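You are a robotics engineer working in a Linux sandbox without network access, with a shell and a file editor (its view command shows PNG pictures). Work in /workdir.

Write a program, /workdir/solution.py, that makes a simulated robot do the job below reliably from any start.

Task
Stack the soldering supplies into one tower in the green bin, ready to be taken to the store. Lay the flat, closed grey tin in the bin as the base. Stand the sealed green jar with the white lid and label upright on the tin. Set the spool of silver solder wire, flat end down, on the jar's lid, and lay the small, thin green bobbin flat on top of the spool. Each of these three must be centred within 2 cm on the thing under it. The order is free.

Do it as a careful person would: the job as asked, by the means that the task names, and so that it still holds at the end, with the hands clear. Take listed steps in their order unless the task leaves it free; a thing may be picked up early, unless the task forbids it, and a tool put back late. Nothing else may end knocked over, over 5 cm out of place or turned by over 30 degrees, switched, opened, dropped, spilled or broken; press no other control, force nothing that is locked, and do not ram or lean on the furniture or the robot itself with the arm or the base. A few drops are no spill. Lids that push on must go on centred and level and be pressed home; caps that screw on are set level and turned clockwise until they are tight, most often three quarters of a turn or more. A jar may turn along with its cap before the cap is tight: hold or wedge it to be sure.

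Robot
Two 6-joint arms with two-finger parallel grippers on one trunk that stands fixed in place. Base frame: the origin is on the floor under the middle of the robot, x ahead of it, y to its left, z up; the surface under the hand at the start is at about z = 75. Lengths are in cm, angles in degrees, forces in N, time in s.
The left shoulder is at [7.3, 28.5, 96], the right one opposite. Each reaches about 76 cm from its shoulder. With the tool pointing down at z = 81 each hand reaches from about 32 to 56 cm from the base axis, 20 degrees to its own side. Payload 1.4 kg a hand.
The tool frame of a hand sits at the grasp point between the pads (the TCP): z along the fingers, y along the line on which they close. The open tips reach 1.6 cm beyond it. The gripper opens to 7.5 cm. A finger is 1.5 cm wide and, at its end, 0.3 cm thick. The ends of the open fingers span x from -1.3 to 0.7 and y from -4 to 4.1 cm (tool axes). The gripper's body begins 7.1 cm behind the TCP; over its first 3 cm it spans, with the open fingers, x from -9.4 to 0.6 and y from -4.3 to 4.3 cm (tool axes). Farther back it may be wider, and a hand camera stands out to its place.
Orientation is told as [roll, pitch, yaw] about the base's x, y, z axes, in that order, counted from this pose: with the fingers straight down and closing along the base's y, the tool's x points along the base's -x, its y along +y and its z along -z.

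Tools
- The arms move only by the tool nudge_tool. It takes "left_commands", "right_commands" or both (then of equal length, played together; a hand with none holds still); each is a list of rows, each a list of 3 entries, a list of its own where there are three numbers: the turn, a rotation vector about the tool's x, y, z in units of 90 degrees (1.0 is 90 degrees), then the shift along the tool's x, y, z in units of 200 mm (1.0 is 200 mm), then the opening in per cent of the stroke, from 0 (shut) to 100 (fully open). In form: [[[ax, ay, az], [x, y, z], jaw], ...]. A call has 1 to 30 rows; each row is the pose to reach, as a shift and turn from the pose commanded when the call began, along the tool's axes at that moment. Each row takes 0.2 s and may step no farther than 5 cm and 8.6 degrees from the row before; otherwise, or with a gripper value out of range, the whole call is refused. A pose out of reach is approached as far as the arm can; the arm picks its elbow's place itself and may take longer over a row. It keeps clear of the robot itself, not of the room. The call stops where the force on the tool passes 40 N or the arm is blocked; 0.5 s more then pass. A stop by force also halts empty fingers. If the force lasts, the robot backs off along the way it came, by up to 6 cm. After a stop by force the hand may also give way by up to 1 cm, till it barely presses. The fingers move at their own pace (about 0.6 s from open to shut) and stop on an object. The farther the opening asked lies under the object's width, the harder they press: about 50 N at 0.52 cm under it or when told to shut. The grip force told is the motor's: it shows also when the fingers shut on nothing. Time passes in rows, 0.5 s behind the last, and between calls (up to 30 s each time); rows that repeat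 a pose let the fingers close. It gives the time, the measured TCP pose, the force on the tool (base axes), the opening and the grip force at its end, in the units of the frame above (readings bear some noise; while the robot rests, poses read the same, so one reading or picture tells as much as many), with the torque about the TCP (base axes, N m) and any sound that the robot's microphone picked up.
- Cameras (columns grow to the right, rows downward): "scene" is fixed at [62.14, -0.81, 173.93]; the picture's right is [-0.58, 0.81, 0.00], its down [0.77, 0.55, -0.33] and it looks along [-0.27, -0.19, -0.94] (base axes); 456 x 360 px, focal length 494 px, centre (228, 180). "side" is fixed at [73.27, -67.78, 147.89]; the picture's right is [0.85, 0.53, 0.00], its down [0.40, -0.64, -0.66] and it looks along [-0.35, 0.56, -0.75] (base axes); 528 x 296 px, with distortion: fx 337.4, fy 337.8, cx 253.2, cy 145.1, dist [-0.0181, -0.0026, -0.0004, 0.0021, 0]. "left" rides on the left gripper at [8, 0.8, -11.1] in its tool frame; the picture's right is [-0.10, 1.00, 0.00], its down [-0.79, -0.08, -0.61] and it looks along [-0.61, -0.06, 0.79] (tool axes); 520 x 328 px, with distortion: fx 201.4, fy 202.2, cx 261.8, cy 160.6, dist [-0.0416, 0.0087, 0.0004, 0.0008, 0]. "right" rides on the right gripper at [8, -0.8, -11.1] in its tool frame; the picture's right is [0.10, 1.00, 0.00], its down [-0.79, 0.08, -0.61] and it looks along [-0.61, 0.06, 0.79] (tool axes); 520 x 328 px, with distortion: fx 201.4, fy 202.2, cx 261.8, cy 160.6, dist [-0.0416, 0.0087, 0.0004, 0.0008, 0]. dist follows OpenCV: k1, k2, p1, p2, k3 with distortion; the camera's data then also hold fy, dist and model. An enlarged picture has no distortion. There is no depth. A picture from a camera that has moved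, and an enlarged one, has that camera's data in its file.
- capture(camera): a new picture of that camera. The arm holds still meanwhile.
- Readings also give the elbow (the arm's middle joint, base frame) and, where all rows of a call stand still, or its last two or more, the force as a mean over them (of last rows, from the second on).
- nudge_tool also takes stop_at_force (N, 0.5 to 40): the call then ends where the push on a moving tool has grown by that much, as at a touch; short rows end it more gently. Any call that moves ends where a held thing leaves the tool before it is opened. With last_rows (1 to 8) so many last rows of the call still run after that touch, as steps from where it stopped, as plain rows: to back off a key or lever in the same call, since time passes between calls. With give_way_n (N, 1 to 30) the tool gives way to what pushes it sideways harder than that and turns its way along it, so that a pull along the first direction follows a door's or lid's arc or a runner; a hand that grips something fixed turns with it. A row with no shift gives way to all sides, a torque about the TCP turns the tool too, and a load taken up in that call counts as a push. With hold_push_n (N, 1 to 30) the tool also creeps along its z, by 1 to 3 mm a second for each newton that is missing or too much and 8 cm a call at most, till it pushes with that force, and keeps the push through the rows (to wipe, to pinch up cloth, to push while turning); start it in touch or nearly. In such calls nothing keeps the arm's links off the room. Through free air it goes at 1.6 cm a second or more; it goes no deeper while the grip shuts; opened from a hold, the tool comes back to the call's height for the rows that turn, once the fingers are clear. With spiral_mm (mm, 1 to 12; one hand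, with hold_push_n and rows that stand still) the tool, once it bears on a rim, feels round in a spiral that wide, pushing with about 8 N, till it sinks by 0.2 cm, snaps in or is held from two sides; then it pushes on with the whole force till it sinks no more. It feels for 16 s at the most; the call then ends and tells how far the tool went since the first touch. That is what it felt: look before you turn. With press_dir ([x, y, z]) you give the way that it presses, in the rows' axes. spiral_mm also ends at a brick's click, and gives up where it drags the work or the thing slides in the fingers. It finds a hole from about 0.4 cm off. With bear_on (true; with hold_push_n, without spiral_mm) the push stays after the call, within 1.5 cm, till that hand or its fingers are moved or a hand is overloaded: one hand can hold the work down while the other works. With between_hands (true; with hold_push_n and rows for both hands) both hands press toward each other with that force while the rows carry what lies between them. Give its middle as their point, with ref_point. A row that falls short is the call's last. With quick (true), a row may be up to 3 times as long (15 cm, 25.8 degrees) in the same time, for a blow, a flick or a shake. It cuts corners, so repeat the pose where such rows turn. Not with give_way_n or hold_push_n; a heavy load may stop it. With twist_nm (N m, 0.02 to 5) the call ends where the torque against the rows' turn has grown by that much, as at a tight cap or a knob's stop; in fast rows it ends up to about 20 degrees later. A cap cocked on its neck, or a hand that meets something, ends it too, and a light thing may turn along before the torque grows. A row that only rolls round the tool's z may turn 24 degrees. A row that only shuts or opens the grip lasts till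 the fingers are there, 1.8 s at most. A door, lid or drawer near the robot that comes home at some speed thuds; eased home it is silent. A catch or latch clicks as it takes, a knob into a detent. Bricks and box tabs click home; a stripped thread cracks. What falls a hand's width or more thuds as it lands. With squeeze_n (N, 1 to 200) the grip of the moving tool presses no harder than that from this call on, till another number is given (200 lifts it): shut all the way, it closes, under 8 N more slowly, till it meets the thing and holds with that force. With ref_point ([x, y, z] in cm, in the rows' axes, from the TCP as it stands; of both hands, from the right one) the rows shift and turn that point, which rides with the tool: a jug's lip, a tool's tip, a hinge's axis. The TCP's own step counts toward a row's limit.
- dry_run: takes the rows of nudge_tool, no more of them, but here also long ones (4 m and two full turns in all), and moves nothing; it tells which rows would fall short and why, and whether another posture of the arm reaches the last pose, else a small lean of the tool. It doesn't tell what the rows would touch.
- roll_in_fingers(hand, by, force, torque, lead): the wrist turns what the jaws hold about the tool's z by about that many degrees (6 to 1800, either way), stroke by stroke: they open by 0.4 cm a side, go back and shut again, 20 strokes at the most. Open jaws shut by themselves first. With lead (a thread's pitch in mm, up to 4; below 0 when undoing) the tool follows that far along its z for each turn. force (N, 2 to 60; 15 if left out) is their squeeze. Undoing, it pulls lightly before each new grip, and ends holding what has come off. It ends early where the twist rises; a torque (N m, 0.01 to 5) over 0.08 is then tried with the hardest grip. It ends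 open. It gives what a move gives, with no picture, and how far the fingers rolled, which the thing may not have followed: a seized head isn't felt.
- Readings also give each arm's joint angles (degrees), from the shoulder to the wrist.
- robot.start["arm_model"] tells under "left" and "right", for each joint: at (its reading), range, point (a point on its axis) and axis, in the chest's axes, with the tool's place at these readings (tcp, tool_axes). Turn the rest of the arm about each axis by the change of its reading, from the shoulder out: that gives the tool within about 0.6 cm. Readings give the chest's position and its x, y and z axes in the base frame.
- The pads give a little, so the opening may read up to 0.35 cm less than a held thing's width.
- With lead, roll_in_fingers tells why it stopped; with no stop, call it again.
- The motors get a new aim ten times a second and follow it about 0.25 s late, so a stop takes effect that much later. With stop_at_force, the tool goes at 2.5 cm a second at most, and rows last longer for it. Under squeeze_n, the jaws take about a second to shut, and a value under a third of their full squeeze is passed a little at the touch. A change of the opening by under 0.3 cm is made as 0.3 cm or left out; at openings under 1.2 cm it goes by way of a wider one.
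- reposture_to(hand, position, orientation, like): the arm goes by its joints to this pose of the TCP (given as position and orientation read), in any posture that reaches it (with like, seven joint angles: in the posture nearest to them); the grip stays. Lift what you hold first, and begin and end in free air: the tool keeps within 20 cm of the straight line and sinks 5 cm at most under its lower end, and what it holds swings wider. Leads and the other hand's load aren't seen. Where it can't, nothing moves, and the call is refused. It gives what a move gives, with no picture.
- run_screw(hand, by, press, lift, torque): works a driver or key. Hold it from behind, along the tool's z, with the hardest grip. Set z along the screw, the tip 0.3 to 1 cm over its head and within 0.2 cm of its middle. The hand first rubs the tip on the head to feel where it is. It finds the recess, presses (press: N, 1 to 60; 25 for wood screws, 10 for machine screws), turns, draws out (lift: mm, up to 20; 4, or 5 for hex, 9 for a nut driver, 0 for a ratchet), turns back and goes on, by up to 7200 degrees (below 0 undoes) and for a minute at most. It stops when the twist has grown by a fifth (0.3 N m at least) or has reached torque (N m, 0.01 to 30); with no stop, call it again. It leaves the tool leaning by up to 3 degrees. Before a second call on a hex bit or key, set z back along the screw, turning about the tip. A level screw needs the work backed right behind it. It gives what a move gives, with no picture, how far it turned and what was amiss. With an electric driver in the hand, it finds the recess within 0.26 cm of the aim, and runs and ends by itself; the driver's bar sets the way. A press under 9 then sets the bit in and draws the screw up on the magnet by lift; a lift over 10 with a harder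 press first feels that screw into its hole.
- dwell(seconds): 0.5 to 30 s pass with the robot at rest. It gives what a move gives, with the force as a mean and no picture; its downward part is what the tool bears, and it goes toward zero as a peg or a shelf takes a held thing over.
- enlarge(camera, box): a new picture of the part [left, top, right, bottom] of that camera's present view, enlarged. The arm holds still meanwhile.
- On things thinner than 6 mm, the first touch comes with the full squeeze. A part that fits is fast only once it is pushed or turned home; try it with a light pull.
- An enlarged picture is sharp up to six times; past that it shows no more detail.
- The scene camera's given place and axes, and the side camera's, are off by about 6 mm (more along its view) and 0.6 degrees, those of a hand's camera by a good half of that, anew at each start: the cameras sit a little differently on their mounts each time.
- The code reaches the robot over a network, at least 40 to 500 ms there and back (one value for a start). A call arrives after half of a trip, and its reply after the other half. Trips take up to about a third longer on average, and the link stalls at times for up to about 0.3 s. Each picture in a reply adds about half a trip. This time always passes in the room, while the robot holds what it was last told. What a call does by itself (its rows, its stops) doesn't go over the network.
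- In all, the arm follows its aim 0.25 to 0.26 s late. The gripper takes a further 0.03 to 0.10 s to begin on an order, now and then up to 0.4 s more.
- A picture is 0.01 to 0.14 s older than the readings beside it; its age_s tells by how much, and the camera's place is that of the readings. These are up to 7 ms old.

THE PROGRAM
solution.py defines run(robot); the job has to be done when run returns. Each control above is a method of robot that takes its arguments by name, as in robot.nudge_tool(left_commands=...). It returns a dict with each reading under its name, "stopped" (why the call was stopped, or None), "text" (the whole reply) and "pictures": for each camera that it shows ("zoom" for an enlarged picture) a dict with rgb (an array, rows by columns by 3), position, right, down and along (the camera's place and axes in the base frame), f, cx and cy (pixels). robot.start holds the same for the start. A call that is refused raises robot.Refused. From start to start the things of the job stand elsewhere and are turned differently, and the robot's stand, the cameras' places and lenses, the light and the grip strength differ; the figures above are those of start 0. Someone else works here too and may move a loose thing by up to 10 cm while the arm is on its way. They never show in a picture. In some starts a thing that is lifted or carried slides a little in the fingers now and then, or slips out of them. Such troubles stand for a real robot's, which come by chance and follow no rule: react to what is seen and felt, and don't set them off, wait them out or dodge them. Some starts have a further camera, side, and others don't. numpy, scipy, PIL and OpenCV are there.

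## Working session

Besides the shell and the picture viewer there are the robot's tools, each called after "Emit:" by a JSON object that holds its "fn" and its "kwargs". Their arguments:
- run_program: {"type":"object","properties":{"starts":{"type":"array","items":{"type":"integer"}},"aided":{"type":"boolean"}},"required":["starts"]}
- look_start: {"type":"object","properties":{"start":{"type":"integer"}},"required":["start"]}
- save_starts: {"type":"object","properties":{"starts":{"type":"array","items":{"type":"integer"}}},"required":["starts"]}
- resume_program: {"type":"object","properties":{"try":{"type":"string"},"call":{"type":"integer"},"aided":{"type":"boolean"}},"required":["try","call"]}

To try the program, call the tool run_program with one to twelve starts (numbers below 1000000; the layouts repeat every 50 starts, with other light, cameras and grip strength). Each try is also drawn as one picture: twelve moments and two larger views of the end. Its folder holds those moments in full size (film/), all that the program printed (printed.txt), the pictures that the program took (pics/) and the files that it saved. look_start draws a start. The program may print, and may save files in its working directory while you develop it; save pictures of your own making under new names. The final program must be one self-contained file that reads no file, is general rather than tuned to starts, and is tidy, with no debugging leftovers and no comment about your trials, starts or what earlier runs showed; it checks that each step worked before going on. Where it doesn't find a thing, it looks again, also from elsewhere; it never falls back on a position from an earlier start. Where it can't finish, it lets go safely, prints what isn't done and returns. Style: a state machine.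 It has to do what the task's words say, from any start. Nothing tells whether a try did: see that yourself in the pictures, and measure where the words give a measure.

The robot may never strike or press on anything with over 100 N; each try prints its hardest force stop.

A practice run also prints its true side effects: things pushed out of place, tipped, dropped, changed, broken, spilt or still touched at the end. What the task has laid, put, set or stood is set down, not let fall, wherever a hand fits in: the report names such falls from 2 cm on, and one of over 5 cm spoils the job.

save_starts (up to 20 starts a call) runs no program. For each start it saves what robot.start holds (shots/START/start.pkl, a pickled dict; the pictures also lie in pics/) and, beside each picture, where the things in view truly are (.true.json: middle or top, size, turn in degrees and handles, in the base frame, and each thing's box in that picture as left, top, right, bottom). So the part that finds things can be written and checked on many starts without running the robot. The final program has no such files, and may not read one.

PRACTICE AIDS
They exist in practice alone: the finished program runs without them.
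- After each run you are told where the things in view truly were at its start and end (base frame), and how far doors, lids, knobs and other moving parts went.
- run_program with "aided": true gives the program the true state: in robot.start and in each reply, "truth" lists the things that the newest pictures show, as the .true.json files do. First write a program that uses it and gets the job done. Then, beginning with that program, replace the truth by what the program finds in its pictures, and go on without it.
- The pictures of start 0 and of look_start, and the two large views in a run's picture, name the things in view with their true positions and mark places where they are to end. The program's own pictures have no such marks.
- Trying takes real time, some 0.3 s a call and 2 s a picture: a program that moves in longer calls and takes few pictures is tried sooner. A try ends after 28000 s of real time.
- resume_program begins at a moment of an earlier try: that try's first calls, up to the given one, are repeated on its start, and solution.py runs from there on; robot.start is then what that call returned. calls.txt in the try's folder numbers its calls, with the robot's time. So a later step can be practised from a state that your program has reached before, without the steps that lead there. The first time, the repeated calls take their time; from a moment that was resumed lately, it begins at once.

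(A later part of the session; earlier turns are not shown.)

View /workdir/runs/028_start31681/film.png

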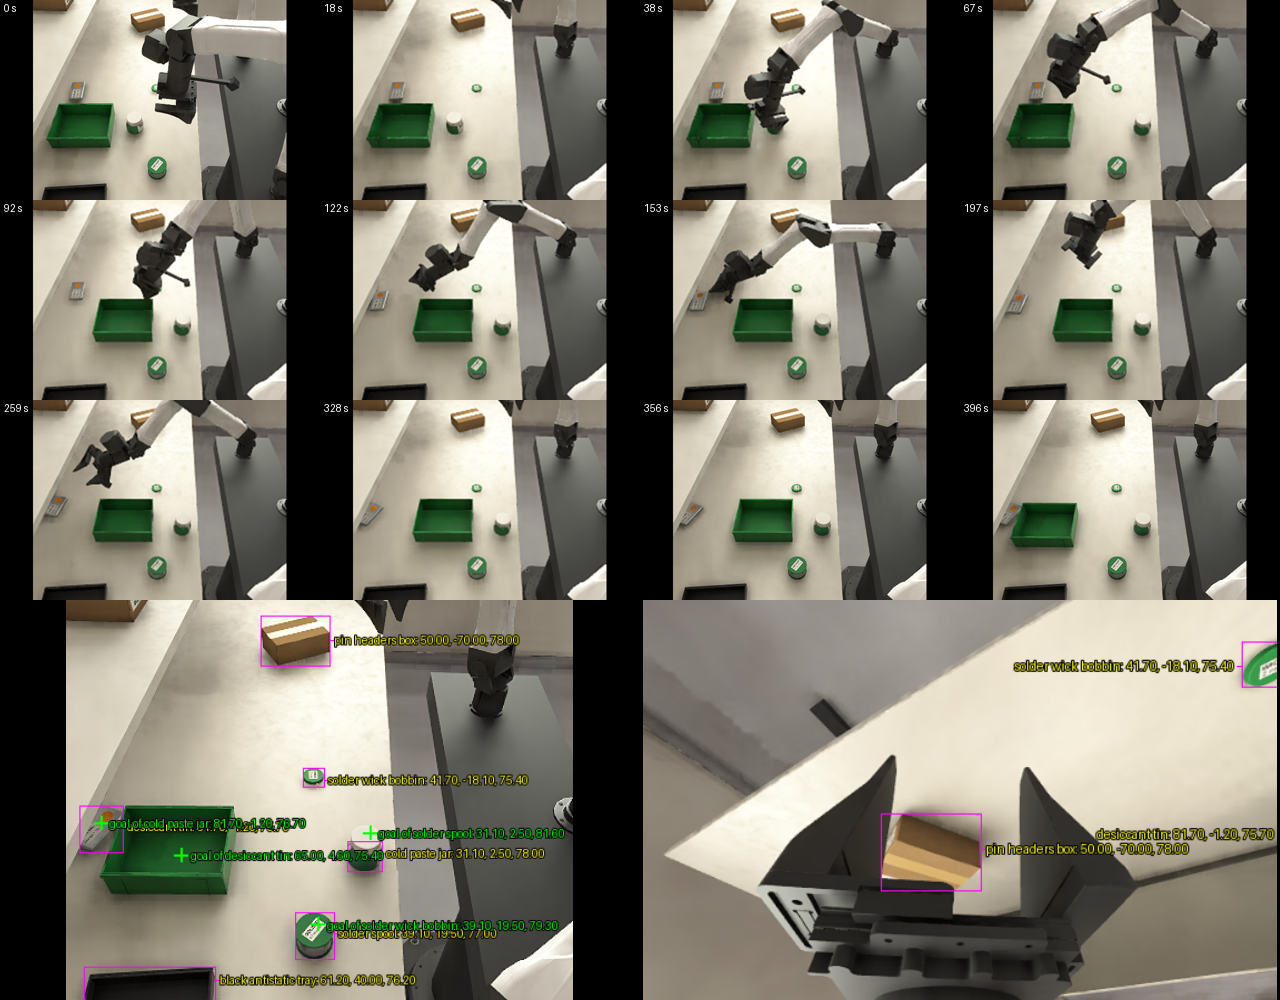

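```bash
cd /workdir && cat src/e_plan.py
```

```text
# ---------------------------------------------------------------------------
# Planning
# ---------------------------------------------------------------------------

SHELF_SETBACK, SHELF_HEIGHTS, BENCH_DEPTH, PLATFORM_FRONT = 40.3, (101.8, 105.3), 68.0, 16.2
LEANS = np.array([-10, 0, 8, 15, 20, 25, 30, 34, 38, 41, 44, 47, 50])
RIGHTING_LEANS = np.array([-46, -42, -38, -34, -30, 44, 48, 52, 56, 60])
BIN_PLAY = 3.6  # the bin may stay this far from where it stood
RAKE_RUN_UP = 1.3  # the fingertips come down this far beside an edge that they are to push
EASY, EXTRA_MOVE = 7.0, 3.0  # costs: of a move that needs no second thought, and of making one move more
SPOT_WEIGHTS = np.array([1, 1, 1, 0.15, 0.3, 0.3])
PLATFORM, MAST = Box([-9, -44.5, 78], [PLATFORM_FRONT, 44.5, 86.5]), Box([-10, -5, 80], [1, 5, 170])


class Furniture:
    """The shelf over the back of the bench, the wall behind it, and the robot's own platform and mast."""

    def __init__(self, front):
        self.front = front
        self.solids = [Box([front + SHELF_SETBACK, -150, SHELF_HEIGHTS[0]], [200, 150, SHELF_HEIGHTS[1]]),
                       Box([front + SHELF_SETBACK + 7, -150, SHELF_HEIGHTS[1]], [200, 150, 120]),
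                       Box([front + BENCH_DEPTH, -150, 0], [200, 150, 150]), PLATFORM, MAST]


class Purpose(enum.Enum):
    STACK = "set it on the tower"
    RELAY = "put it down at a better place"
    RIGHT = "stand it up"
    RAKE = "push it to where it can be gripped"
    SLIDE = "slide it along the bench"


@dataclasses.dataclass
class Move:
    """A hand takes a thing, which lies at `origin`, at one spot and leaves it, at `target`, at another."""

    cost: float
    purpose: Purpose
    hand: object
    shape: Shape
    take: np.ndarray
    leave: np.ndarray
    origin: np.ndarray
    target: np.ndarray


def cheapest(moves):
    return min((move for move in moves if move and np.isfinite(move.cost)), key=lambda move: move.cost, default=None)


def displaced(spots, shift):
    return spots + np.concatenate([shift, np.zeros_like(shift)], -1)


def opening_for(shape):
    return min(STROKE, shape.width + 2.2)


def tower_z(level):
    return BENCH_Z + BIN.floor + sum(shape.height for shape in TOWER[:level])


def lift_over(shape, foot_z):
    """How far a hand must rise from a thing to be clear of it, and to bring it over the bin's rim."""
    over_rim = BENCH_Z + BIN.height + 1.5 - foot_z if foot_z > BENCH_Z + 0.2 else 0.0
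    return max(shape.height - shape.tip + 1.0, over_rim)


def gap_to(body, centres, radii):
    """Least distance from each row of spheres to a body (no more than 6 cm is told)."""
    offsets = centres - body.place
    near = (offsets[..., 2] - radii < body.shape.height + 8.5) & (
        np.hypot(offsets[..., 0], offsets[..., 1]) - radii < body.shape.radius + 6)
    points = offsets[near] @ body.pose[:3, :3]
    gaps = np.full(near.shape, 20.0)
    gaps[near] = np.min([solid.distance(points) for solid in body.shape.solids], axis=0)
    return np.minimum((gaps - radii).min(-1), 6.0)


def ways_to_hold(shape, righting):
    """Rows of: lean, distance behind the thing's middle, yaw against its own. Righting adds a quarter turn of lean."""
    if righting:
        leans = RIGHTING_LEANS - (90 * np.sign(RIGHTING_LEANS) if shape.round else 0)
        return np.column_stack([leans, 0 * leans, (0 if shape.round else 180) * (leans > 0)])
    if shape in TOPPLED:
        return grid([0, 15, 30], [0], [0, 90, 180, 270])
    return grid(LEANS, [0, 1.5, 3.0] if shape is TIN else [0], [0])


def grip_spots(hand, shape, poses, turns=np.arange(-105, 106, 15), righting=False):
    """Spots at which a thing can be gripped (its poses x ways to hold it x yaws), and a cost for each way."""
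    places = poses[:, None, None, :3, 3]
    lean, offset, turn = ways_to_hold(shape, righting).T[..., None]
    if shape.round:
        yaws = hand.bearing(places) + np.asarray(turns)
    else:
        yaws = yaw_of(poses)[:, None, None] + turn + ([0, 180] if shape is TIN else [0])
    ahead = offset + (0.3 if shape.tip > 1 else 0.1 + 0.85 * np.sin(np.radians(lean)))
    tip = max(shape.tip, 0.4 if poses[0, 2, 3] > BENCH_Z + 1 else 0.0)  # not down beside a thing that bears it
    tcp = places - ahead[..., None] * heading(yaws) + (tip + tip_depth(lean))[..., None] * UP
    return spots_at(tcp, yaws, lean), (offset / 2) ** 2


def pushed(body, contacts, shifts):
    """Where a flat thing gets to when it is pushed at each contact by each shift: steps x pushes poses."""
    yaw, arm = np.full(len(contacts), yaw_of(body.pose)), local(body.pose, contacts)
    track = []
    for part in np.arange(1, 5) / 4:
        lever = arm[:, :1] * heading(yaw) + arm[:, 1:2] * heading(yaw + 90)
        yaw = yaw + np.degrees(np.cross(lever, shifts / 4)[:, 2] / (body.shape.radius ** 2 + dot(arm, arm)))
        lever = arm[:, :1] * heading(yaw) + arm[:, 1:2] * heading(yaw + 90)
        track.append(upright(contacts + part * shifts - lever, yaw))
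    return np.array(track)


class Layout:
    """The bench as it is, or as it would be, and what the hands can do in it."""

    def __init__(self, hands, furniture, things):
        self.hands, self.furniture, self.things = hands, furniture, things

    def without(self, *shapes):
        return Layout(self.hands, self.furniture, {s: b for s, b in self.things.items() if s not in shapes})

    def after(self, shape, target):
        """The layout once a thing has gone to a target, with all that is in it."""
        motion = target @ inverse(self.things[shape].pose)
        changed = {s: Body(s, motion @ b.pose, b.doubt) for s, b in self.things.items()
                   if s is shape or (shape is BIN and self.in_bin(b.place))}
        return Layout(self.hands, self.furniture, self.things | changed)

    def in_bin(self, place):
        return BIN in self.things and (abs(local(self.things[BIN].pose, place)[:2]) < BIN.inner).all()

    def under(self, place):
        """The things that bear one standing at a place."""
        return [s for s, b in self.things.items() if s in TOWER and b.place[2] + s.height < place[2] + 0.5
                and gap_to(b, np.array([[*place[:2], b.middle[2]]]), 0.0) < 0.5]

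    def over(self, shape):
        """The things that stand on one, the topmost first."""
        above = [s for s, b in self.things.items() if s in TOWER and shape in self.under(b.place)]
        return sorted(above, key=lambda s: -self.things[s].place[2])

    def room_round(self, shape, poses):
        """Distance from a thing at each pose to the nearest other thing."""
        centres = carry(poses, shape.spheres[:, :3])
        gaps = [gap_to(body, centres, shape.spheres[:, 3]) for body in self.without(shape).things.values()]
        return np.min([np.full(centres.shape[:-2], 6.0)] + gaps, axis=0)

    def slack(self, hand, spots, opening, touching=()):
        """What each spot has to spare (cm) in reach and in distance from everything about."""
        poses = tool_pose(spots)
        slack = 1.5 * (Posture(hand.base, poses).spare + hand.leeway)
        within = slack > -1
        if not within.any():
            return slack
        posture = Posture(hand.base, poses[within])
        centres, radii = posture.spheres(hand.side, opening)
        gripper, rest = slice(2 * len(FINGER_SPHERES) + len(PALM_SPHERES)), slice(2 * len(FINGER_SPHERES), None)
        guarded = PLATFORM.distance(posture.as_read(centres[:, gripper], hand.bias)) - radii[gripper]
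        radii[rest] += 0.4
        gaps = [slack[within], 2 * (centres[:, rest, 2] - radii[rest] - BENCH_Z).min(1),
                guarded.min(1) + hand.leeway - 0.5]  # the robot keeps off its own body by its readings
        gaps += [(solid.distance(centres) - radii).min(1) - 0.3 for solid in self.furniture.solids]
        for shape, body in self.things.items():
            part = rest if shape in touching else slice(None)
            gaps.append(gap_to(body, centres[:, part], radii[part]) + (0.6 if shape in touching else -0.15))
        slack[within] = np.min(gaps, axis=0)
        return slack

    def strain(self, hand, spots, shifts, opening, touching=()):
        """The cost of using each spot at all the given shifts from it; endless where one is not possible."""
        slack = np.full(len(spots), 9.0)
        for shift in shifts:
            alive = slack > 0
            slack[alive] = np.minimum(slack[alive], self.slack(hand, displaced(spots, shift)[alive], opening, touching))
        roll = Posture(hand.base, tool_pose(spots)).roll
        cost = ((spots[:, 4] - 20) / 22) ** 2 + (roll / 65) ** 2 + 1.5 * np.maximum(2.0 - slack, 0) ** 2
        for spot in hand.bad_spots:
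            cost += 5 * np.exp(-((wrap(spots - spot) * SPOT_WEIGHTS) ** 2).sum(1) / 25)
        return np.where(slack > 0, cost + (0.4 if hand.parked else 0.0), np.inf)

    # -- taking and leaving ---------------------------------------------------

    def grip_strain(self, hand, shape, spots, place):
        lift = lift_over(shape, place[2])
        shifts = [part * lift * UP for part in ((0, 1, 0.5) if lift > 3 else (0, 1))]
        return self.without(shape).strain(hand, spots, shifts, opening_for(shape), self.under(place))

    def grips(self, hand, shape, poses, **options):
        """For each pose of a thing and each way to hold it: the best spot's cost, and that spot."""
        spots, cost = grip_spots(hand, shape, poses, **options)
        cost = cost + self.grip_strain(hand, shape, spots.reshape(-1, 6), poses[0, :3, 3]).reshape(spots.shape[:3])
        return cost.min(2), np.take_along_axis(spots, cost.argmin(2)[..., None, None], 2)[:, :, 0]

    def transfer(self, purpose, shape, targets, extra, **options):
        """The best way to take a thing from where it is to one of the targets, each of which has an extra cost."""
        moves, origin, righting = [], self.things[shape].pose, purpose is Purpose.RIGHT
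        for hand in self.hands:
            take_cost, take = self.grips(hand, shape, origin[None], righting=righting)
            if np.isfinite(take_cost).any() and len(targets):
                load = shape.twin if righting else shape
                leave_cost, leave = self.without(shape).grips(hand, load, targets, righting=righting, **options)
                cost = take_cost + leave_cost + extra[:, None]
                i, way = np.unravel_index(cost.argmin(), cost.shape)
                moves.append(Move(cost[i, way], purpose, hand, shape, take[0, way], leave[i, way], origin, targets[i]))
        return cheapest(moves)

    def leaving_spot(self, move):
        """The spot that sets the load, as it now sits in the fingers, level on its target; or None."""
        hand, place = move.hand, move.target[:3, 3]
        if self.without(*self.under(place)).room_round(move.shape, move.target[None])[0] < 0:
            return None
        turn, tilt = grid([0, -5, 5] if move.shape is TIN else [0, -12, 12, -24, 24], np.arange(-21, 22, 1.5)).T
        spots = spots_at(np.zeros(3), move.leave[3] + turn, spot_of(inverse(hand.grip))[4] + tilt)
        spots[:, :3] = place - (tool_pose(spots) @ hand.grip)[:, :3, 3]
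        for margin in (0.0, 0.7):
            cost = self.grip_strain(hand, move.shape, displaced(spots, margin * UP), place)
            cost += (tilt / 2.5) ** 2 + (turn / turn.max()) ** 2
            if np.isfinite(cost).any():
                return spots[cost.argmin()]
        return None

    # -- the tower's site -----------------------------------------------------

    def building_cost(self, places, level):
        """The cost of setting down everything from a level up, for a tower at each place."""
        bare = self.without(*TOWER)
        total = np.zeros(len(places))
        for level in range(level, len(TOWER)):
            poses = upright(np.column_stack([places[:, :2], np.full(len(places), tower_z(level))]))
            costs = [bare.grips(hand, TOWER[level], poses, turns=[-30, 0, 30])[0] for hand in self.hands]
            total += np.min(costs, (0, 2))
        return total

    def targets(self, level):
        """Poses at which the thing of a level may be left, and what each costs for the rest of the tower."""
        if level:
            return upright([*self.things[TOWER[level - 1]].place[:2], tower_z(level)])[None], np.zeros(1)
        offsets, yaws = grid([-3.4, -1.7, 0], [-2.2, 0, 2.2], [BIN.floor]), np.arange(-60.0, 61, 10)
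        poses = upright(offsets[:, None], yaws)
        corners = carry(poses, grid([-5, 5], [-2.75, 2.75], [0]))
        room = (BIN.inner - abs(corners[..., :2])).min((2, 3))
        later = self.building_cost(carry(self.things[BIN].pose, offsets), 1) + 0.08 * dot(offsets, offsets)
        cost = later[:, None] + 2.5 * np.maximum(1.8 - room, 0) ** 2
        usable = (room > 0.7) & np.isfinite(cost)
        return self.things[BIN].pose @ poses[usable], cost[usable]

    def leaving_costs(self, level):
        """For each hand and each way to hold the thing of a level, the cost of building on from there."""
        targets, later = self.targets(level)
        if not len(targets):
            return np.full((len(self.hands), 1), np.inf)
        return np.array([(self.grips(hand, TOWER[level], targets)[0] + later[:, None]).min(0) for hand in self.hands])

    def stack(self, level):
        targets, later = self.targets(level)
        return self.transfer(Purpose.STACK, TOWER[level], targets, later - min(later, default=0))

    def site_cost(self, level):
        if level:
            return self.building_cost(self.things[TOWER[level - 1]].place[None], level)[0]
        return self.without(*TOWER).leaving_costs(0).min()

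    def bin_shift(self, level, home):
        """Where to slide the bin so that the tower is within easy reach; None if it is well where it is."""
        best_cost, best = self.site_cost(level) - (12 if level else 7), None
        pose = self.things[BIN].pose
        for pull, aside in [(3.0, 0), (2.6, 1.5), (2.6, -1.5), *grid([6, 9, 12, 15], [0, 3, -3])]:
            shift = np.array([-pull, aside, 0.0])
            cost = 0.25 * np.linalg.norm(shift) + (5 if np.linalg.norm(pose[:3, 3] + shift - home) > BIN_PLAY else 0)
            if cost < best_cost and pose[0, 3] - pull - 12 > self.furniture.front and self.without(*TOWER).slide(shift):
                cost += 1.5 * len(self.in_bins_way(shift)) + self.after(BIN, shifted(pose, shift)).site_cost(level)
                if cost < best_cost:
                    best_cost, best = cost, shift
        return best

    def in_bins_way(self, shift):
        track = np.array([shifted(self.things[BIN].pose, part * shift) for part in (0.25, 0.5, 0.75, 1)])
        centres = carry(track, BIN.spheres[:, :3])
        return [s for s in TOWER if s in self.things and not self.in_bin(self.things[s].place)
                and gap_to(self.things[s], centres, BIN.spheres[:, 3]).min() < 1.0]

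    def slide(self, shift):
        """The best way to slide the bin by one of its long walls."""
        pose, opening = self.things[BIN].pose, opening_for(BIN)
        x, y, turn, lean = grid([-7.8, -6.5, -4, 0, 4, 6.5, 7.8], [-7.5, 7.5], [0, 180], np.arange(0, 61, 4)).T
        spots = spots_at(carry(pose, np.column_stack([x, y, BIN.tip + tip_depth(lean)])), yaw_of(pose) + turn, lean)
        target, lift, moves = shifted(pose, shift), lift_over(BIN, BENCH_Z) * UP, []
        for hand in self.hands:
            cost = sum(self.after(BIN, shifted(pose, way)).strain(hand, spots, [way, way + lift], opening, [BIN])
                       for way in (0 * shift, shift / 2, shift))
            centres, radii = Posture(hand.base, tool_pose(spots)).spheres(hand.side, opening)
            cost[gap_to(self.things[BIN], centres, radii) < 0.5] = np.inf
            take = spots[cost.argmin()]
            moves.append(Move(cost.min(), Purpose.SLIDE, hand, BIN, take, displaced(take, shift), pose, target))
        return cheapest(moves)

    # -- moves that only prepare another --------------------------------------

    def free_places(self, shape, later=None):
        """Places on the bench, away from the bin and out of the way of a later move."""
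        nearest = max(self.furniture.front + shape.radius + 3, 28)
        places = grid(np.arange(nearest, 58, 4), np.arange(-36, 37, 4), [BENCH_Z])
        for middle in [self.things[BIN].place] + ([later.origin[:3, 3], later.target[:3, 3]] if later else []):
            places = places[(abs(places - middle)[:, :2] > [shape.radius + 14, shape.radius + 11]).any(1)]
        if later:
            ends = Posture(later.hand.base, tool_pose([later.take, later.leave]))
            centres, radii = ends.spheres(later.hand.side, STROKE)
            gaps = cdist(places + shape.height / 2 * UP, centres.reshape(-1, 3)) - np.tile(radii, 2)
            places = places[gaps.min(1) > shape.radius + 3.5]
        return places

    def put_away(self, move):
        """The move, changed so that the load goes onto the nearest free part of the bench; or None."""
        places = self.free_places(move.shape)
        poses = upright(places, move.hand.bearing(places))
        cost = np.linalg.norm(places - move.hand.pose[:3, 3], axis=1)
        cost += 3 * (6 - self.room_round(move.shape, poses)) ** 2
        for target in poses[np.argsort(cost)[:40]]:
            leave = spots_at(target[:3, 3], yaw_of(target), move.leave[4])
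            other = dataclasses.replace(move, purpose=Purpose.RELAY, leave=leave, target=target)
            if self.leaving_spot(other) is not None:
                return other
        return None

    def spare_poses(self, shape, hand, turns, later=None):
        """The best poses for a thing on free parts of the bench within a hand's easy reach, and their costs."""
        places = self.free_places(shape, later)
        poses = upright(places[:, None], hand.bearing(places)[:, None] + turns).reshape(-1, 4, 4)
        room, places = self.room_round(shape, poses), poses[:, :3, 3]
        way, reach = np.linalg.norm(places - self.things[shape].place, axis=1), np.hypot(*(places - hand.base).T[:2])
        cost = 0.06 * way + 0.3 * (6 - room) ** 2 + 0.3 * np.maximum(abs(reach - 48) - 10, 0)
        best = [i for i in np.argsort(cost) if room[i] > 2 and way[i] > 3][:40 * len(turns)]
        return poses[best], cost[best]

    def relay(self, shape, later=None, onward=None):
        """The best way to put a thing on a free part of the bench; `onward` holds its leaving costs, if known."""
        if onward is None:
            onward = np.array([[0.3 * np.linalg.norm(self.things[BIN].place - hand.base)] for hand in self.hands])
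            onward -= onward.min()
        builder, onward = min(zip(self.hands, onward), key=lambda pair: pair[1].min())
        poses, cost = self.spare_poses(shape, builder, [-50, -25, 0, 25, 50] if shape is TIN else [0], later)
        if not len(poses):
            return None
        onward = (self.grips(builder, shape, poses, turns=[-30, 0, 30])[0] + onward).min(1)
        return self.transfer(Purpose.RELAY, shape, poses, cost + onward, turns=[-40, 0, 40])

    def stand_up(self, shape):
        return cheapest(self.transfer(Purpose.RIGHT, shape, *self.spare_poses(shape, hand, [0])) for hand in self.hands)

    def righting(self, shape):
        """The best way to stand a toppled thing up, or to lay it so that this can be done."""
        options = [self.stand_up(shape)]
        for hand in self.hands:
            poses, cost = self.spare_poses(shape, hand, [-135, -90, 90, 135, 180])
            if len(poses):
                onward = self.grips(hand, shape, poses, righting=True)[0].min(1)
                move = self.transfer(Purpose.RELAY, shape, poses, cost + onward - min(onward.min(), 50))
                then = move and self.after(shape, move.target).stand_up(shape)
                options.append(then and dataclasses.replace(move, cost=EXTRA_MOVE + 0.3 * move.cost + then.cost))
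        return cheapest(options)

    def ease(self, shape, poses):
        """The most slack that any grip has on a thing at each pose, up to what is ample."""
        best = []
        for hand in self.hands:
            spots = grip_spots(hand, shape, poses)[0][:, 4::6]
            slack = self.without(shape).slack(hand, spots.reshape(-1, 6), opening_for(shape))
            best.append(slack.reshape(len(poses), -1).max(1))
        return np.minimum(np.max(best, axis=0), 3.5)

    def rake(self):
        """The best way to push or hook the tin, with shut fingers, toward where it can be gripped."""
        tin = self.things[TIN]
        rim = np.vstack([grid([-4.1, -2, 0, 2, 4.1], [s * 2.75], [0], [s * 90], [-25, 0, 25], [2.5, 5, 8])
                         for s in (-1, 1)]
                        + [grid([s * 5], [-1.4, 1.4], [0], [90 - s * 90], [-25, 0, 25], [2.5, 5, 8]) for s in (-1, 1)])
        contacts, outward = carry(tin.pose, rim[:, :3]), yaw_of(tin.pose) + rim[:, 3]
        ways, lengths = -heading(outward + rim[:, 4]), rim[:, 5:]
        track = pushed(tin, contacts, ways * lengths)
        room, room_now = self.room_round(TIN, track).min(0), self.room_round(TIN, tin.pose[None])[0]
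        slant = abs(wrap(yaw_of(track[-1]) - yaw_of(tin.pose)) - rim[:, 4])
        ease, ends = self.ease(TIN, track[-1]), track[-1, :, :3, 3]
        gain = ease - self.ease(TIN, tin.pose[None])
        usable = (room > min(1.0, room_now)) & (slant < 36) & (gain > 0.7) & (ends[:, 0] > self.furniture.front + 8)
        usable &= (ease > 1.5) | (ends[:, 0] < tin.place[0] + 0.3)
        stances = np.vstack([grid([-30, 0, 30], [10, 25, 40], [0])]
                            + [grid(side * np.array([70, 90, 105]), [0], -side * np.array([40, 52, 60, 64]))
                               for side in (-1, 1)])
        i, k = grid(np.flatnonzero(usable), range(len(stances))).astype(int).T
        shifts, moves = (ways * (lengths + RAKE_RUN_UP))[i], []
        for hand in self.hands if usable.any() else []:
            tips = (contacts - RAKE_RUN_UP * ways)[i] + 0.6 * UP
            spots = spots_at(tips, hand.bearing(tin.place) + stances[k, 0], stances[k, 1], stances[k, 2])
            spots[:, :3] -= FINGER_TIP[0, 1] * tool_pose(spots)[:, :3, 2]
            cost = self.strain(hand, spots, [0 * UP, 2.5 * UP, shifts / 2, shifts], 0.0, [TIN])
            cost += (0.25 * lengths[:, 0] + (slant / 25) ** 2 - 1.2 * gain)[i] + (spots[:, 5] / 55) ** 4
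            n = cost.argmin()
            moves.append(Move(cost[n], Purpose.RAKE, hand, TIN, spots[n], displaced(spots[n], shifts[n]),
                              tin.pose, track[-1, i[n]]))
        return cheapest(moves)

    def prepare_site(self, level, home):
        """The next step in bringing the bin within reach, if that is needed."""
        shift = self.bin_shift(level, home)
        if shift is None:
            return None
        blockers = self.in_bins_way(shift)
        move = None if blockers else self.slide(shift)
        if not move and not blockers:
            blockers = [s for s in TOWER[level:] if s in self.things and self.without(s).slide(shift)]
        return move or cheapest(self.relay(s, self.without(*TOWER).slide(shift)) for s in blockers)

    def fetch(self, level):
        """The best way to take the thing of a level: straight to the tower, or else to a better place first."""
        direct = self.stack(level)
        if direct and direct.cost < EASY:
            return direct
        onward = self.leaving_costs(level) - min(self.targets(level)[1], default=0) + EXTRA_MOVE
        return cheapest([direct, self.relay(TOWER[level], onward=onward)])

    def next_move(self, level):
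        """What to do next toward setting down the thing of a level; None if nothing helps."""
        clutter = [s for below in TOWER[:level + 1] for s in self.over(below) if s in TOWER[level + 1:]]
        if clutter:
            return self.relay(clutter[0])
        best = self.fetch(level)
        if best and best.cost < EASY:
            return best
        helpers = [self.rake()] if TOWER[level] is TIN else []
        for other in (s for s in TOWER[level + 1:] if s in self.things):
            freed = self.without(other).fetch(level)
            if freed and (not best or freed.cost + EXTRA_MOVE < best.cost):
                helpers.append(self.relay(other, freed))
        options = [best]
        for move in filter(None, helpers):
            then = self.after(move.shape, move.target).fetch(level)
            cost = EXTRA_MOVE + 0.3 * max(move.cost, 0) + 0.2 * move.shape.weight + (then.cost if then else 50)
            options.append(dataclasses.replace(move, cost=cost))
        return cheapest(options)

    # -- ways through the air -------------------------------------------------

    def flight_slack(self, hand, spots):
        """Slack at each spot with the load and the other arm counted in, and the height of the lowest part."""
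        poses = tool_pose(spots)
        layout = self.without(hand.load)
        slack = layout.slack(hand, spots, hand.opening)
        centres, radii = Posture(hand.base, poses).spheres(hand.side, hand.opening)
        lowest = (centres[..., 2] - radii).min(1)
        if hand.load:
            load = carry(poses @ hand.grip, hand.load.spheres[:, :3])
            slack = np.minimum(slack, layout.room_round(hand.load, poses @ hand.grip))
            lowest = np.minimum(lowest, (load[..., 2] - hand.load.spheres[:, 3]).min(1))
        other = next(h for h in self.hands if h is not hand)
        parts, sizes = other.spheres()
        big, bigger = radii > 1.35, sizes > 1.35
        apart = cdist(centres[:, big].reshape(-1, 3), parts[bigger]) - sizes[bigger]
        apart = (apart.min(1).reshape(len(spots), -1) - radii[big]).min(1) - 2.5
        return np.min([slack, apart, lowest - BENCH_Z], axis=0), lowest

    def route(self, hand, goal):
        """Spots that lead a hand to a goal, well clear of everything and, where it can be, above it; or None."""
        start = spot_of(hand.pose)
        nodes = [start, goal]
        for end in (start, goal):
            away = -heading(np.array([end[3], hand.bearing(end[:3])]))
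            nodes += [displaced(end, lift * UP) for lift in (2, 4, 6, 9, 12, 15)]
            nodes += [displaced(end, lift * UP + back * way)
                      for lift, back, way in itertools.product([0, 3, 6, 9, 13], [5, 11], away)]
        random = np.random.default_rng(0)
        between = start + random.uniform(0, 1, (160, 1)) * (goal - start)
        between += random.normal(0, 1, between.shape) * [7, 7, 0, 20, 8, 0] - [3, 0, 0, 0, 0, 0]
        between[:, 2] = random.uniform(83, 97, len(between))
        nodes = np.vstack([nodes, between])
        slack, _ = self.flight_slack(hand, nodes)
        start_slack, goal_slack = slack[:2]
        nodes = nodes[(slack > 0.3) | (np.arange(len(nodes)) < 2)][:110]
        length = cdist(nodes * SPOT_WEIGHTS, nodes * SPOT_WEIGHTS) + 1e-3

        def toll(slack, lowest):
            return 1 + 0.8 * np.maximum(3 - slack, 0) ** 2 + 0.5 * np.clip(BENCH_Z + 8 - lowest, 0, 3)

        def true_cost(i, j):
            spots = np.linspace(nodes[i], nodes[j], int(length[i, j] / 0.8) + 2)
            slack, lowest = self.flight_slack(hand, spots)
            from_start, from_goal = cdist(nodes[:2] * SPOT_WEIGHTS, spots * SPOT_WEIGHTS)
            least = np.minimum(start_slack + 0.15 * from_start, goal_slack + 0.15 * from_goal) - 0.5
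            return np.inf if (slack < np.minimum(least, 0.3)).any() else 3 + length[i, j] * toll(slack, lowest).mean()

        node_toll = np.minimum(toll(*self.flight_slack(hand, nodes)), 4)
        cost = 3 + length * (0.8 + 0.25 * (node_toll[:, None] + node_toll))
        checked = np.zeros(cost.shape, bool)
        for _ in range(700):
            total, before = dijkstra(cost, indices=1, return_predecessors=True)
            if not np.isfinite(total[0]):
                break
            path = [0]
            while path[-1] != 1:
                path.append(before[path[-1]])
            fresh = [(i, j) for i, j in zip(path, path[1:]) if not checked[i, j]]
            if not fresh:
                return nodes[path[1:]]
            for i, j in fresh:
                cost[i, j] = cost[j, i] = true_cost(i, j)
                checked[i, j] = checked[j, i] = True
            cost[~checked] *= 1.003
        return None

    def vantage(self, hand, spot, lift):
        """A spot about so far above another and, if need be, behind it, from which its hand can look there."""
        lift = max(lift, BENCH_Z + JAR.height + 2.0 - (spot[2] - tip_depth(spot[4])))
        more, back, lean = grid([-3, 0, 2, 4], [1, 4, 7, 10, 14, 18], [0, -8, -16, 8]).T
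        places = spot[:3] + (lift + more[:, None]) * UP - back[:, None] * heading(hand.bearing(spot[:3]))
        spots = spots_at(places, spot[3], spot[4] + lean, spot[5])
        slack, lowest = self.flight_slack(hand, spots)
        cost = 0.3 * back + 0.3 * abs(more) + 0.15 * abs(lean) + np.maximum(3 - slack, 0) ** 2
        return spots[(cost + 1.2 * np.maximum(BENCH_Z + JAR.height + 1.5 - lowest, 0)).argmin()]

    def way_out(self, hand):
        """A spot near a hand, mostly above it, at which it has more room."""
        spot = spot_of(hand.pose)
        lift, back = grid([-1.5, 0.1, 2, 4], [0, 3]).T
        spots = displaced(spot, lift[:, None] * UP - back[:, None] * heading(hand.bearing(spot[:3])))
        slack, _ = self.flight_slack(hand, spots)
        return spots[(np.minimum(slack, 3) - 0.1 * abs(lift - 2) - 0.4 * back).argmax()]
```

```bash
cd /workdir && cat src/h_job.py
```

```text
# ---------------------------------------------------------------------------
# The job, as a state machine
# ---------------------------------------------------------------------------

OFF_CENTRE, OFF_CENTRE_LADEN = 1.5, 1.8  # a thing farther off the middle of the one under it is set down again
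FIXED_CAMERA_DOUBT = (0.7, 0.6)
SWEEP = [(45, 25), (62, 20), (32, 12), (50, -5), (42, 42), (60, 40)]  # places to look at, y toward a hand's own side
MOST_ATTEMPTS, WINDING_UP = 50, 10  # moves and mishaps allowed for the job, and then for leaving it in order
MOST_DEAD_ENDS = 3  # so often in a row it looks again when it finds nothing to do


class State(enum.Enum):
    SURVEY = enum.auto()
    CHOOSE = enum.auto()
    RECONSIDER = enum.auto()
    APPROACH = enum.auto()
    GRASP = enum.auto()
    CARRY = enum.auto()
    SET_DOWN = enum.auto()
    RAKE = enum.auto()
    SLIDE = enum.auto()
    CHECK = enum.auto()
    INSPECT = enum.auto()
    RECOVER = enum.auto()
    FINISH = enum.auto()


def confirmed(seen):
    return [shape for shape, body in seen.items() if body.confirmed]


class Job:
    """Each state is the method of its name, which returns the next state."""

    def __init__(self, robot):
        self.robot = robot
        self.hands = [Hand(robot, "left"), Hand(robot, "right")]
        self.bench = Bench(self.hands)
        self.fixed_cameras = [name for name in ("scene", "side") if name in robot.start["pictures"]]
        self.tints = {}
        self.move, self.level = None, 0
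        self.bin_way = np.zeros(3)  # how far the robot has slid the bin
        self.attempts, self.mishaps_of_move, self.dead_ends = 0, 0, 0

    def run(self):
        state = State.SURVEY
        while state is not State.FINISH and self.attempts < MOST_ATTEMPTS + WINDING_UP:
            try:
                state = getattr(self, state.name.lower())()
            except (Trouble, self.robot.Refused) as trouble:
                print(f"{state.name}: {trouble}")
                self.attempts += 1
                self.mishaps_of_move += 1
                state = State.RECOVER
        self.finish()

    # -- what is known --------------------------------------------------------

    @property
    def things(self):
        return self.bench.things

    def missing(self):
        return [shape for shape in [BIN, *TOWER] if shape not in self.things and shape.twin not in self.things]

    def nearest_hand(self, place):
        return min(self.hands, key=lambda hand: np.linalg.norm(place - hand.base))

    def height(self):
        """How many things stand properly in the tower."""
        for level, shape in enumerate(TOWER):
            if shape not in self.things or not self.bench.in_bin(self.things[shape].place):
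                return level
            place = self.things[shape].place
            off = np.hypot(*(place - self.things[TOWER[level - 1]].place)[:2]) if level else 0.0
            most = OFF_CENTRE_LADEN if self.bench.over(shape) else OFF_CENTRE
            if abs(place[2] - tower_z(level)) > 0.2 or off > most:
                return level
        return len(TOWER)

    def strayed(self, move, way, turn):
        """Whether a move's thing is no longer where the move was planned for."""
        pose = self.things[move.shape].pose
        turned = not move.shape.round and abs(move.shape.turn_to(pose, move.origin)) > turn
        return turned or gap_between(pose, move.origin)[0] > way or self.height() != self.level

    # -- looking --------------------------------------------------------------

    def blank_arms(self, view, hands):
        corners = unit(grid([-1, 0, 1], [-1, 0, 1], [-1, 0, 1]))
        for hand in hands:
            for centre, radius in zip(*hand.spheres()):
                if radius > 0.6 and local(view.pose, centre)[2] > radius:
                    view.blank(centre + radius * corners, 1)

    def look_from_above(self):
        """Looks with the fixed cameras, which only overrule a hand's camera where a thing has clearly moved."""
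        exact = {shape: body for shape, body in self.things.items() if body.doubt < 0.4}
        views = [View(self.robot.capture(camera=camera)["pictures"][camera]) for camera in self.fixed_cameras]
        for view in views:
            self.blank_arms(view, self.hands)
        self.bench.find_furniture(views)
        found = []
        for view in views:
            found += confirmed(self.bench.observe(view, FIXED_CAMERA_DOUBT, view.eye, [BIN, TRAY, *TOWER])[0])
        for shape, body in exact.items():
            if shape in self.things and gap_between(body.pose, self.things[shape].pose)[0] < 2.0:
                self.things[shape] = body
        return found

    def look(self, hand, seek=()):
        """Takes a picture with a hand's camera, and learns from it where the hand, its load and the things are."""
        view = hand.view(self.tints.get(hand))
        self.tints[hand] = view.tint
        held = [hand.examine_load(view)] if hand.load else []
        for body in held:
            body.pose = hand.pose @ hand.grip
        view.pose = hand.pose @ view.pose
        self.blank_arms(view, [other for other in self.hands if other is not hand])
        seen, twist = self.bench.observe(view, hand.doubt, hand.pose[:3, 3], seek, held)
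        if confirmed(seen):
            hand.correct(twist)
        return seen

    def look_over(self, hand, place):
        """Looks from high up at the bench round a place."""
        bearing, distance = hand.bearing(place), np.hypot(*(place - hand.base)[:2])
        over = hand.base + np.clip(distance - 5, 27, 47) * heading(bearing) - 8 * UP
        self.use(hand)
        self.go(hand, self.bench.vantage(hand, spots_at(over, bearing, 8 + 20 * ramp(distance, 45, 70)), 4))
        return self.look(hand, [BIN, TRAY, *TOWER])

    def look_for(self, hand, shape):
        """Makes sure of a thing from where the hand is, else from above; what is not to be seen is forgotten."""
        place = self.things[shape].place
        if shape not in confirmed(self.look(hand, [shape])) and shape not in confirmed(self.look_over(hand, place)):
            self.things.pop(shape, None)
            raise Trouble(f"the {shape.name} is not where it was expected")

    # -- moving ---------------------------------------------------------------

    def go(self, hand, spot):
        route = self.bench.route(hand, spot)
        if route is None:
            hand.bad_spots.append(spot)
            raise Trouble(f"no clear way for the {hand.name} hand")
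        hand.follow(route, 2.0 if hand.load else 3.0)

    def park(self, hand):
        if not hand.parked:
            self.go(hand, spots_at([26, 50 * hand.side, 95], 35 * hand.side, 5))
            hand.parked = True

    def use(self, hand):
        for other in self.hands:
            if other is not hand:
                self.park(other)

    def lower(self, hand, spot, heights):
        """Comes down over a spot in stages, each of which makes up for what the last fell short."""
        for height in heights:
            hand.go_on(displaced(spot, height * UP), 0.9)
            if hand.pose[2, 3] > spot[2] + height + 2.0:
                hand.bad_spots.append(spot)
                raise Trouble(f"something holds the {hand.name} hand up")

    def let_go(self, hand, shape):
        """Opens and rises; fingertips that reach down to what bears the thing open only a little."""
        hand.load = None
        hand.set_jaws(opening_for(shape) if shape.tip else shape.width + 0.8)
        hand.shift((lift_over(shape, BENCH_Z) + 0.5) * UP)

    # -- states ---------------------------------------------------------------

    def survey(self):
        """Finds the bin and the things, and each hand's errors against them."""
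        for hand in sorted(self.hands, key=lambda hand: -hand.side * hand.pose[1, 3]):
            self.park(hand)
        self.look_from_above()
        for hand in self.hands:
            if hand.checked_at is None:
                places = [body.place for shape, body in self.things.items() if shape is not TRAY]
                self.look_over(hand, np.mean(places or [[50, 0, BENCH_Z]], axis=0))
        for hand, (x, y) in itertools.product(self.hands[::-1], SWEEP):
            if self.missing() or hand.checked_at is None or hand.mount is None:
                self.look_over(hand, np.array([x, (y - 5 * self.dead_ends) * hand.side, BENCH_Z]))
        return State.CHOOSE

    def choose(self):
        """Plans the next move: for the tower as long as there is hope, and at last for the bin's way back."""
        self.attempts += 1
        self.move, self.level, self.mishaps_of_move = None, self.height(), 0
        if self.attempts < MOST_ATTEMPTS and self.level < len(TOWER):
            self.move = self.building_move()
            if not self.move:
                return State.RECONSIDER
        elif BIN in self.things and np.linalg.norm(self.bin_way) > BIN_PLAY:
            self.move = cheapest(self.bench.slide(short * unit(self.bin_way) - self.bin_way) for short in (0, 1, 2.2))
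            if not self.move and self.dead_ends < MOST_DEAD_ENDS:
                return State.RECONSIDER
        if not self.move:
            return State.INSPECT
        self.dead_ends = 0
        print(f"{self.move.hand.name} hand, {self.move.shape.name}: {self.move.purpose.value}")
        return State.APPROACH

    def building_move(self):
        if BIN not in self.things:
            return None
        move = cheapest(self.bench.righting(shape) for shape in TOPPLED if shape in self.things)
        if move or TOWER[self.level] not in self.things:
            return move
        home = self.things[BIN].place - self.bin_way
        return self.bench.prepare_site(self.level, home) or self.bench.next_move(self.level)

    def reconsider(self):
        """With no move in sight, lets the arms go nearer to the ends of their reach and has them look anew."""
        self.dead_ends += 1
        if self.dead_ends > MOST_DEAD_ENDS:
            self.attempts, self.dead_ends = max(self.attempts, MOST_ATTEMPTS), 0
            return State.CHOOSE
        for hand in self.hands:
            hand.leeway, hand.bad_spots = min(0.4 * self.dead_ends, 1.0), []
        for shape in [*TOPPLED, *TOWER[self.level:][:1]]:
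            if shape in self.things:
                place = self.things[shape].place
                self.look_over(self.nearest_hand(place), place)
        return State.SURVEY

    def approach(self):
        """Brings the hand over the thing and checks that it is still there."""
        move, hand = self.move, self.move.hand
        self.use(hand)
        hand.jaw = opening_for(move.shape)
        self.go(hand, self.bench.vantage(hand, move.take, lift_over(move.shape, move.origin[2, 3]) + 3))
        self.look_for(hand, move.shape)
        if self.strayed(move, 0.8, 6):
            return State.CHOOSE
        return {Purpose.RAKE: State.RAKE, Purpose.SLIDE: State.SLIDE}.get(move.purpose, State.GRASP)

    def reach(self, lift):
        """Comes down to the move's first spot with one more look on the way; False if the thing has moved."""
        move, hand = self.move, self.move.hand

        def spot():
            pose = self.things[move.shape].pose
            if move.shape.round:
                pose = upright(pose[:3, 3], yaw_of(move.origin))
            return spot_of(pose @ inverse(move.origin) @ tool_pose(move.take))

        self.go(hand, displaced(spot(), (lift + 1.0) * UP))
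        self.lower(hand, spot(), [lift - 0.3])
        body = self.look(hand, [move.shape]).get(move.shape)
        if not body or not (body.confirmed or body.shown < 0.25 or move.purpose is Purpose.RAKE):
            hand.bad_spots.append(move.take)
            raise Trouble(f"the {move.shape.name} is not under the hand")
        if self.strayed(move, 1.4, 10):
            return False
        self.lower(hand, spot(), [lift - 0.7, 0.6, 0.0])
        return True

    def grasp(self):
        """Takes the thing and lifts it."""
        move, hand, shape = self.move, self.move.hand, self.move.shape
        lift = lift_over(shape, move.origin[2, 3])
        if not self.reach(lift):
            return State.CHOOSE
        hand.set_jaws(0.0)
        if not any(-0.8 < hand.opening - width < 0.4 for width in shape.widths):
            hand.bad_spots.append(spot_of(hand.pose))
            raise Trouble(f"the jaws shut to {hand.opening:.1f} cm, which is not the {shape.name}'s width")
        pose = self.things.pop(shape).pose
        yaw = yaw_of(pose) + (0 if shape.round else wrap(spot_of(hand.pose)[3] - yaw_of(pose), 90))
        hand.load, hand.grip = shape, inverse(hand.pose) @ upright(pose[:3, 3], yaw)
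        hand.grip[1, 3] = 0.0
        if move.purpose is Purpose.RIGHT:
            hand.load, hand.grip, move.shape = shape.twin, hand.grip @ shape.lie, shape.twin
        hand.shift((max(lift if self.bench.in_bin(pose[:3, 3]) else 0, 2.5) + 0.5) * UP)
        return State.CARRY

    def leaving_spot(self):
        """Where to leave the load, by the latest news of the tower."""
        move = self.move
        if move.purpose is Purpose.STACK:
            targets = self.bench.targets(TOWER.index(move.shape))[0]
            move.target = min(targets, key=lambda pose: np.dot(gap_between(pose, move.target), [1, 0.1]),
                              default=move.target)
        spot = self.bench.leaving_spot(move)
        if spot is None:
            raise Trouble(f"no room to set the {move.shape.name} down")
        return spot

    def carry(self):
        """Brings the load over its target."""
        move, hand = self.move, self.move.hand
        self.go(hand, self.bench.vantage(hand, self.leaving_spot(), 4.5 + move.shape.tip))
        self.look(hand)
        return State.SET_DOWN

    def set_down(self):
        """Lowers the load till it is borne, and lets go."""
        move, hand, shape = self.move, self.move.hand, self.move.shape
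        lift = lift_over(TIN, move.target[2, 3])
        self.go(hand, displaced(self.leaving_spot(), (lift + 0.5) * UP))
        self.lower(hand, self.leaving_spot(), [lift - 1.0])
        self.look(hand)
        spot = self.leaving_spot()
        self.lower(hand, spot, [lift - 1.4, 1.5, 0.3] if lift > 3 else [0.9, 0.3])
        above = hand.bear_down(spot)
        if abs(above) > 0.9:
            if abs(above) < 1.8:  # unless the next picture tells otherwise, it has slid in the fingers
                hand.grip = shifted(hand.grip, -above * hand.pose[2, :3])
            raise Trouble(f"the {shape.name} came to rest {above:+.1f} cm from the height expected")
        pose = hand.pose @ hand.grip
        self.things[shape] = Body(shape, upright([*pose[:2, 3], move.target[2, 3]], yaw_of(pose)), 0.4)
        self.let_go(hand, shape)
        return State.CHECK

    def rake(self):
        """Pushes the tin with the shut fingers."""
        move, hand = self.move, self.move.hand
        hand.set_jaws(0.0)
        if not self.reach(lift_over(TIN, BENCH_Z)):
            return State.CHOOSE
        way = (move.leave - move.take)[:3]
        hand.go_on(displaced(spot_of(hand.pose), way + 0.6 * unit(way)), 0.6)
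        self.things[TIN] = Body(TIN, move.target, 1.5)
        hand.shift(4 * UP)
        return State.CHECK

    def slide(self):
        """Slides the bin, with whatever is in it, by its wall."""
        move, hand = self.move, self.move.hand
        if not self.reach(lift_over(BIN, BENCH_Z)):
            return State.CHOOSE
        hand.set_jaws(0.0)
        if not 0.15 < hand.opening < BIN.width + 0.5:
            raise Trouble("the jaws did not shut on the bin's wall")
        start, way = spot_of(hand.pose), (move.leave - move.take)[:3]
        try:
            for shift in (1.5 * unit(way), 0.7 * way, way):
                hand.go_on(displaced(start, shift), 0.4)
        finally:
            done = (hand.pose[:3, 3] - start[:3]) * [1, 1, 0]
            self.bin_way += done
            self.bench.things = self.bench.after(BIN, shifted(self.things[BIN].pose, done)).things
            self.things[BIN].doubt = 0.8
        self.let_go(hand, BIN)
        return State.CHECK

    def check(self):
        """Backs off and sees where the thing has come to lie."""
        move, hand = self.move, self.move.hand
        hand.jaw = STROKE
        spot = spots_at(move.leave[:3], move.leave[3], np.clip(move.leave[4], 0, 30), 0.7 * move.leave[5])
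        self.go(hand, self.bench.vantage(hand, spot, lift_over(move.shape, move.target[2, 3]) + 4))
        for each in self.hands:
            each.leeway = 0.0
        self.look_for(hand, move.shape)
        return State.CHOOSE

    def inspect(self):
        """With both hands clear, looks whether the tower is still as it was left."""
        for hand in self.hands:
            self.park(hand)
        top, found = TOWER[self.level - 1], self.look_from_above()
        if self.level and (top not in found or self.height() < self.level):
            place = self.things[top].place
            hand = self.nearest_hand(place)
            self.go(hand, self.bench.vantage(hand, spots_at(place, hand.bearing(place), 20), top.height + 7))
            self.look_for(hand, top)
        return State.FINISH if self.height() == self.level else State.CHOOSE

    def recover(self):
        """Gets the hands clear after a mishap; a load that is still held goes on, or else onto the bench."""
        readings = self.robot.dwell(seconds=1.5)
        for hand in (hand for hand in self.hands if not hand.parked):
            hand.take_readings(readings)
            if not hand.holding:
                hand.load = None
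                hand.set_jaws(min(hand.opening + 2, STROKE))
            hand.follow(self.bench.way_out(hand), 1.0)
            if not hand.load:
                hand.set_jaws(STROKE)
            self.look(hand, [] if hand.load else TOWER)
            if hand.load:
                if self.mishaps_of_move > 1 or self.attempts >= MOST_ATTEMPTS:
                    self.move = self.bench.put_away(self.move) or self.move
                return State.CARRY
        return State.SURVEY

    def finish(self):
        """Leaves the hands empty and clear, and tells what is not done."""
        for hand in self.hands:
            if hand.holding:
                with contextlib.suppress(Trouble, self.robot.Refused):
                    hand.play([shifted(hand.aim, (BENCH_Z - hand.aim[2, 3]) * UP)], 0.4, stop_at_force=8)
            with contextlib.suppress(Trouble, self.robot.Refused):
                if hand.load:
                    self.let_go(hand, hand.load)
                self.park(hand)
        for shape in self.missing():
            print(f"Not found: the {shape.name}.")
        for shape in TOWER[self.height():]:
            print(f"Not done: the {shape.name} is not in its place in the tower.")
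        if np.linalg.norm(self.bin_way) > BIN_PLAY:
            print("Not done: the bin is not back in its place.")
        if self.height() == len(TOWER):
            print("The tower stands in the bin.")


def run(robot):
    Job(robot).run()
```

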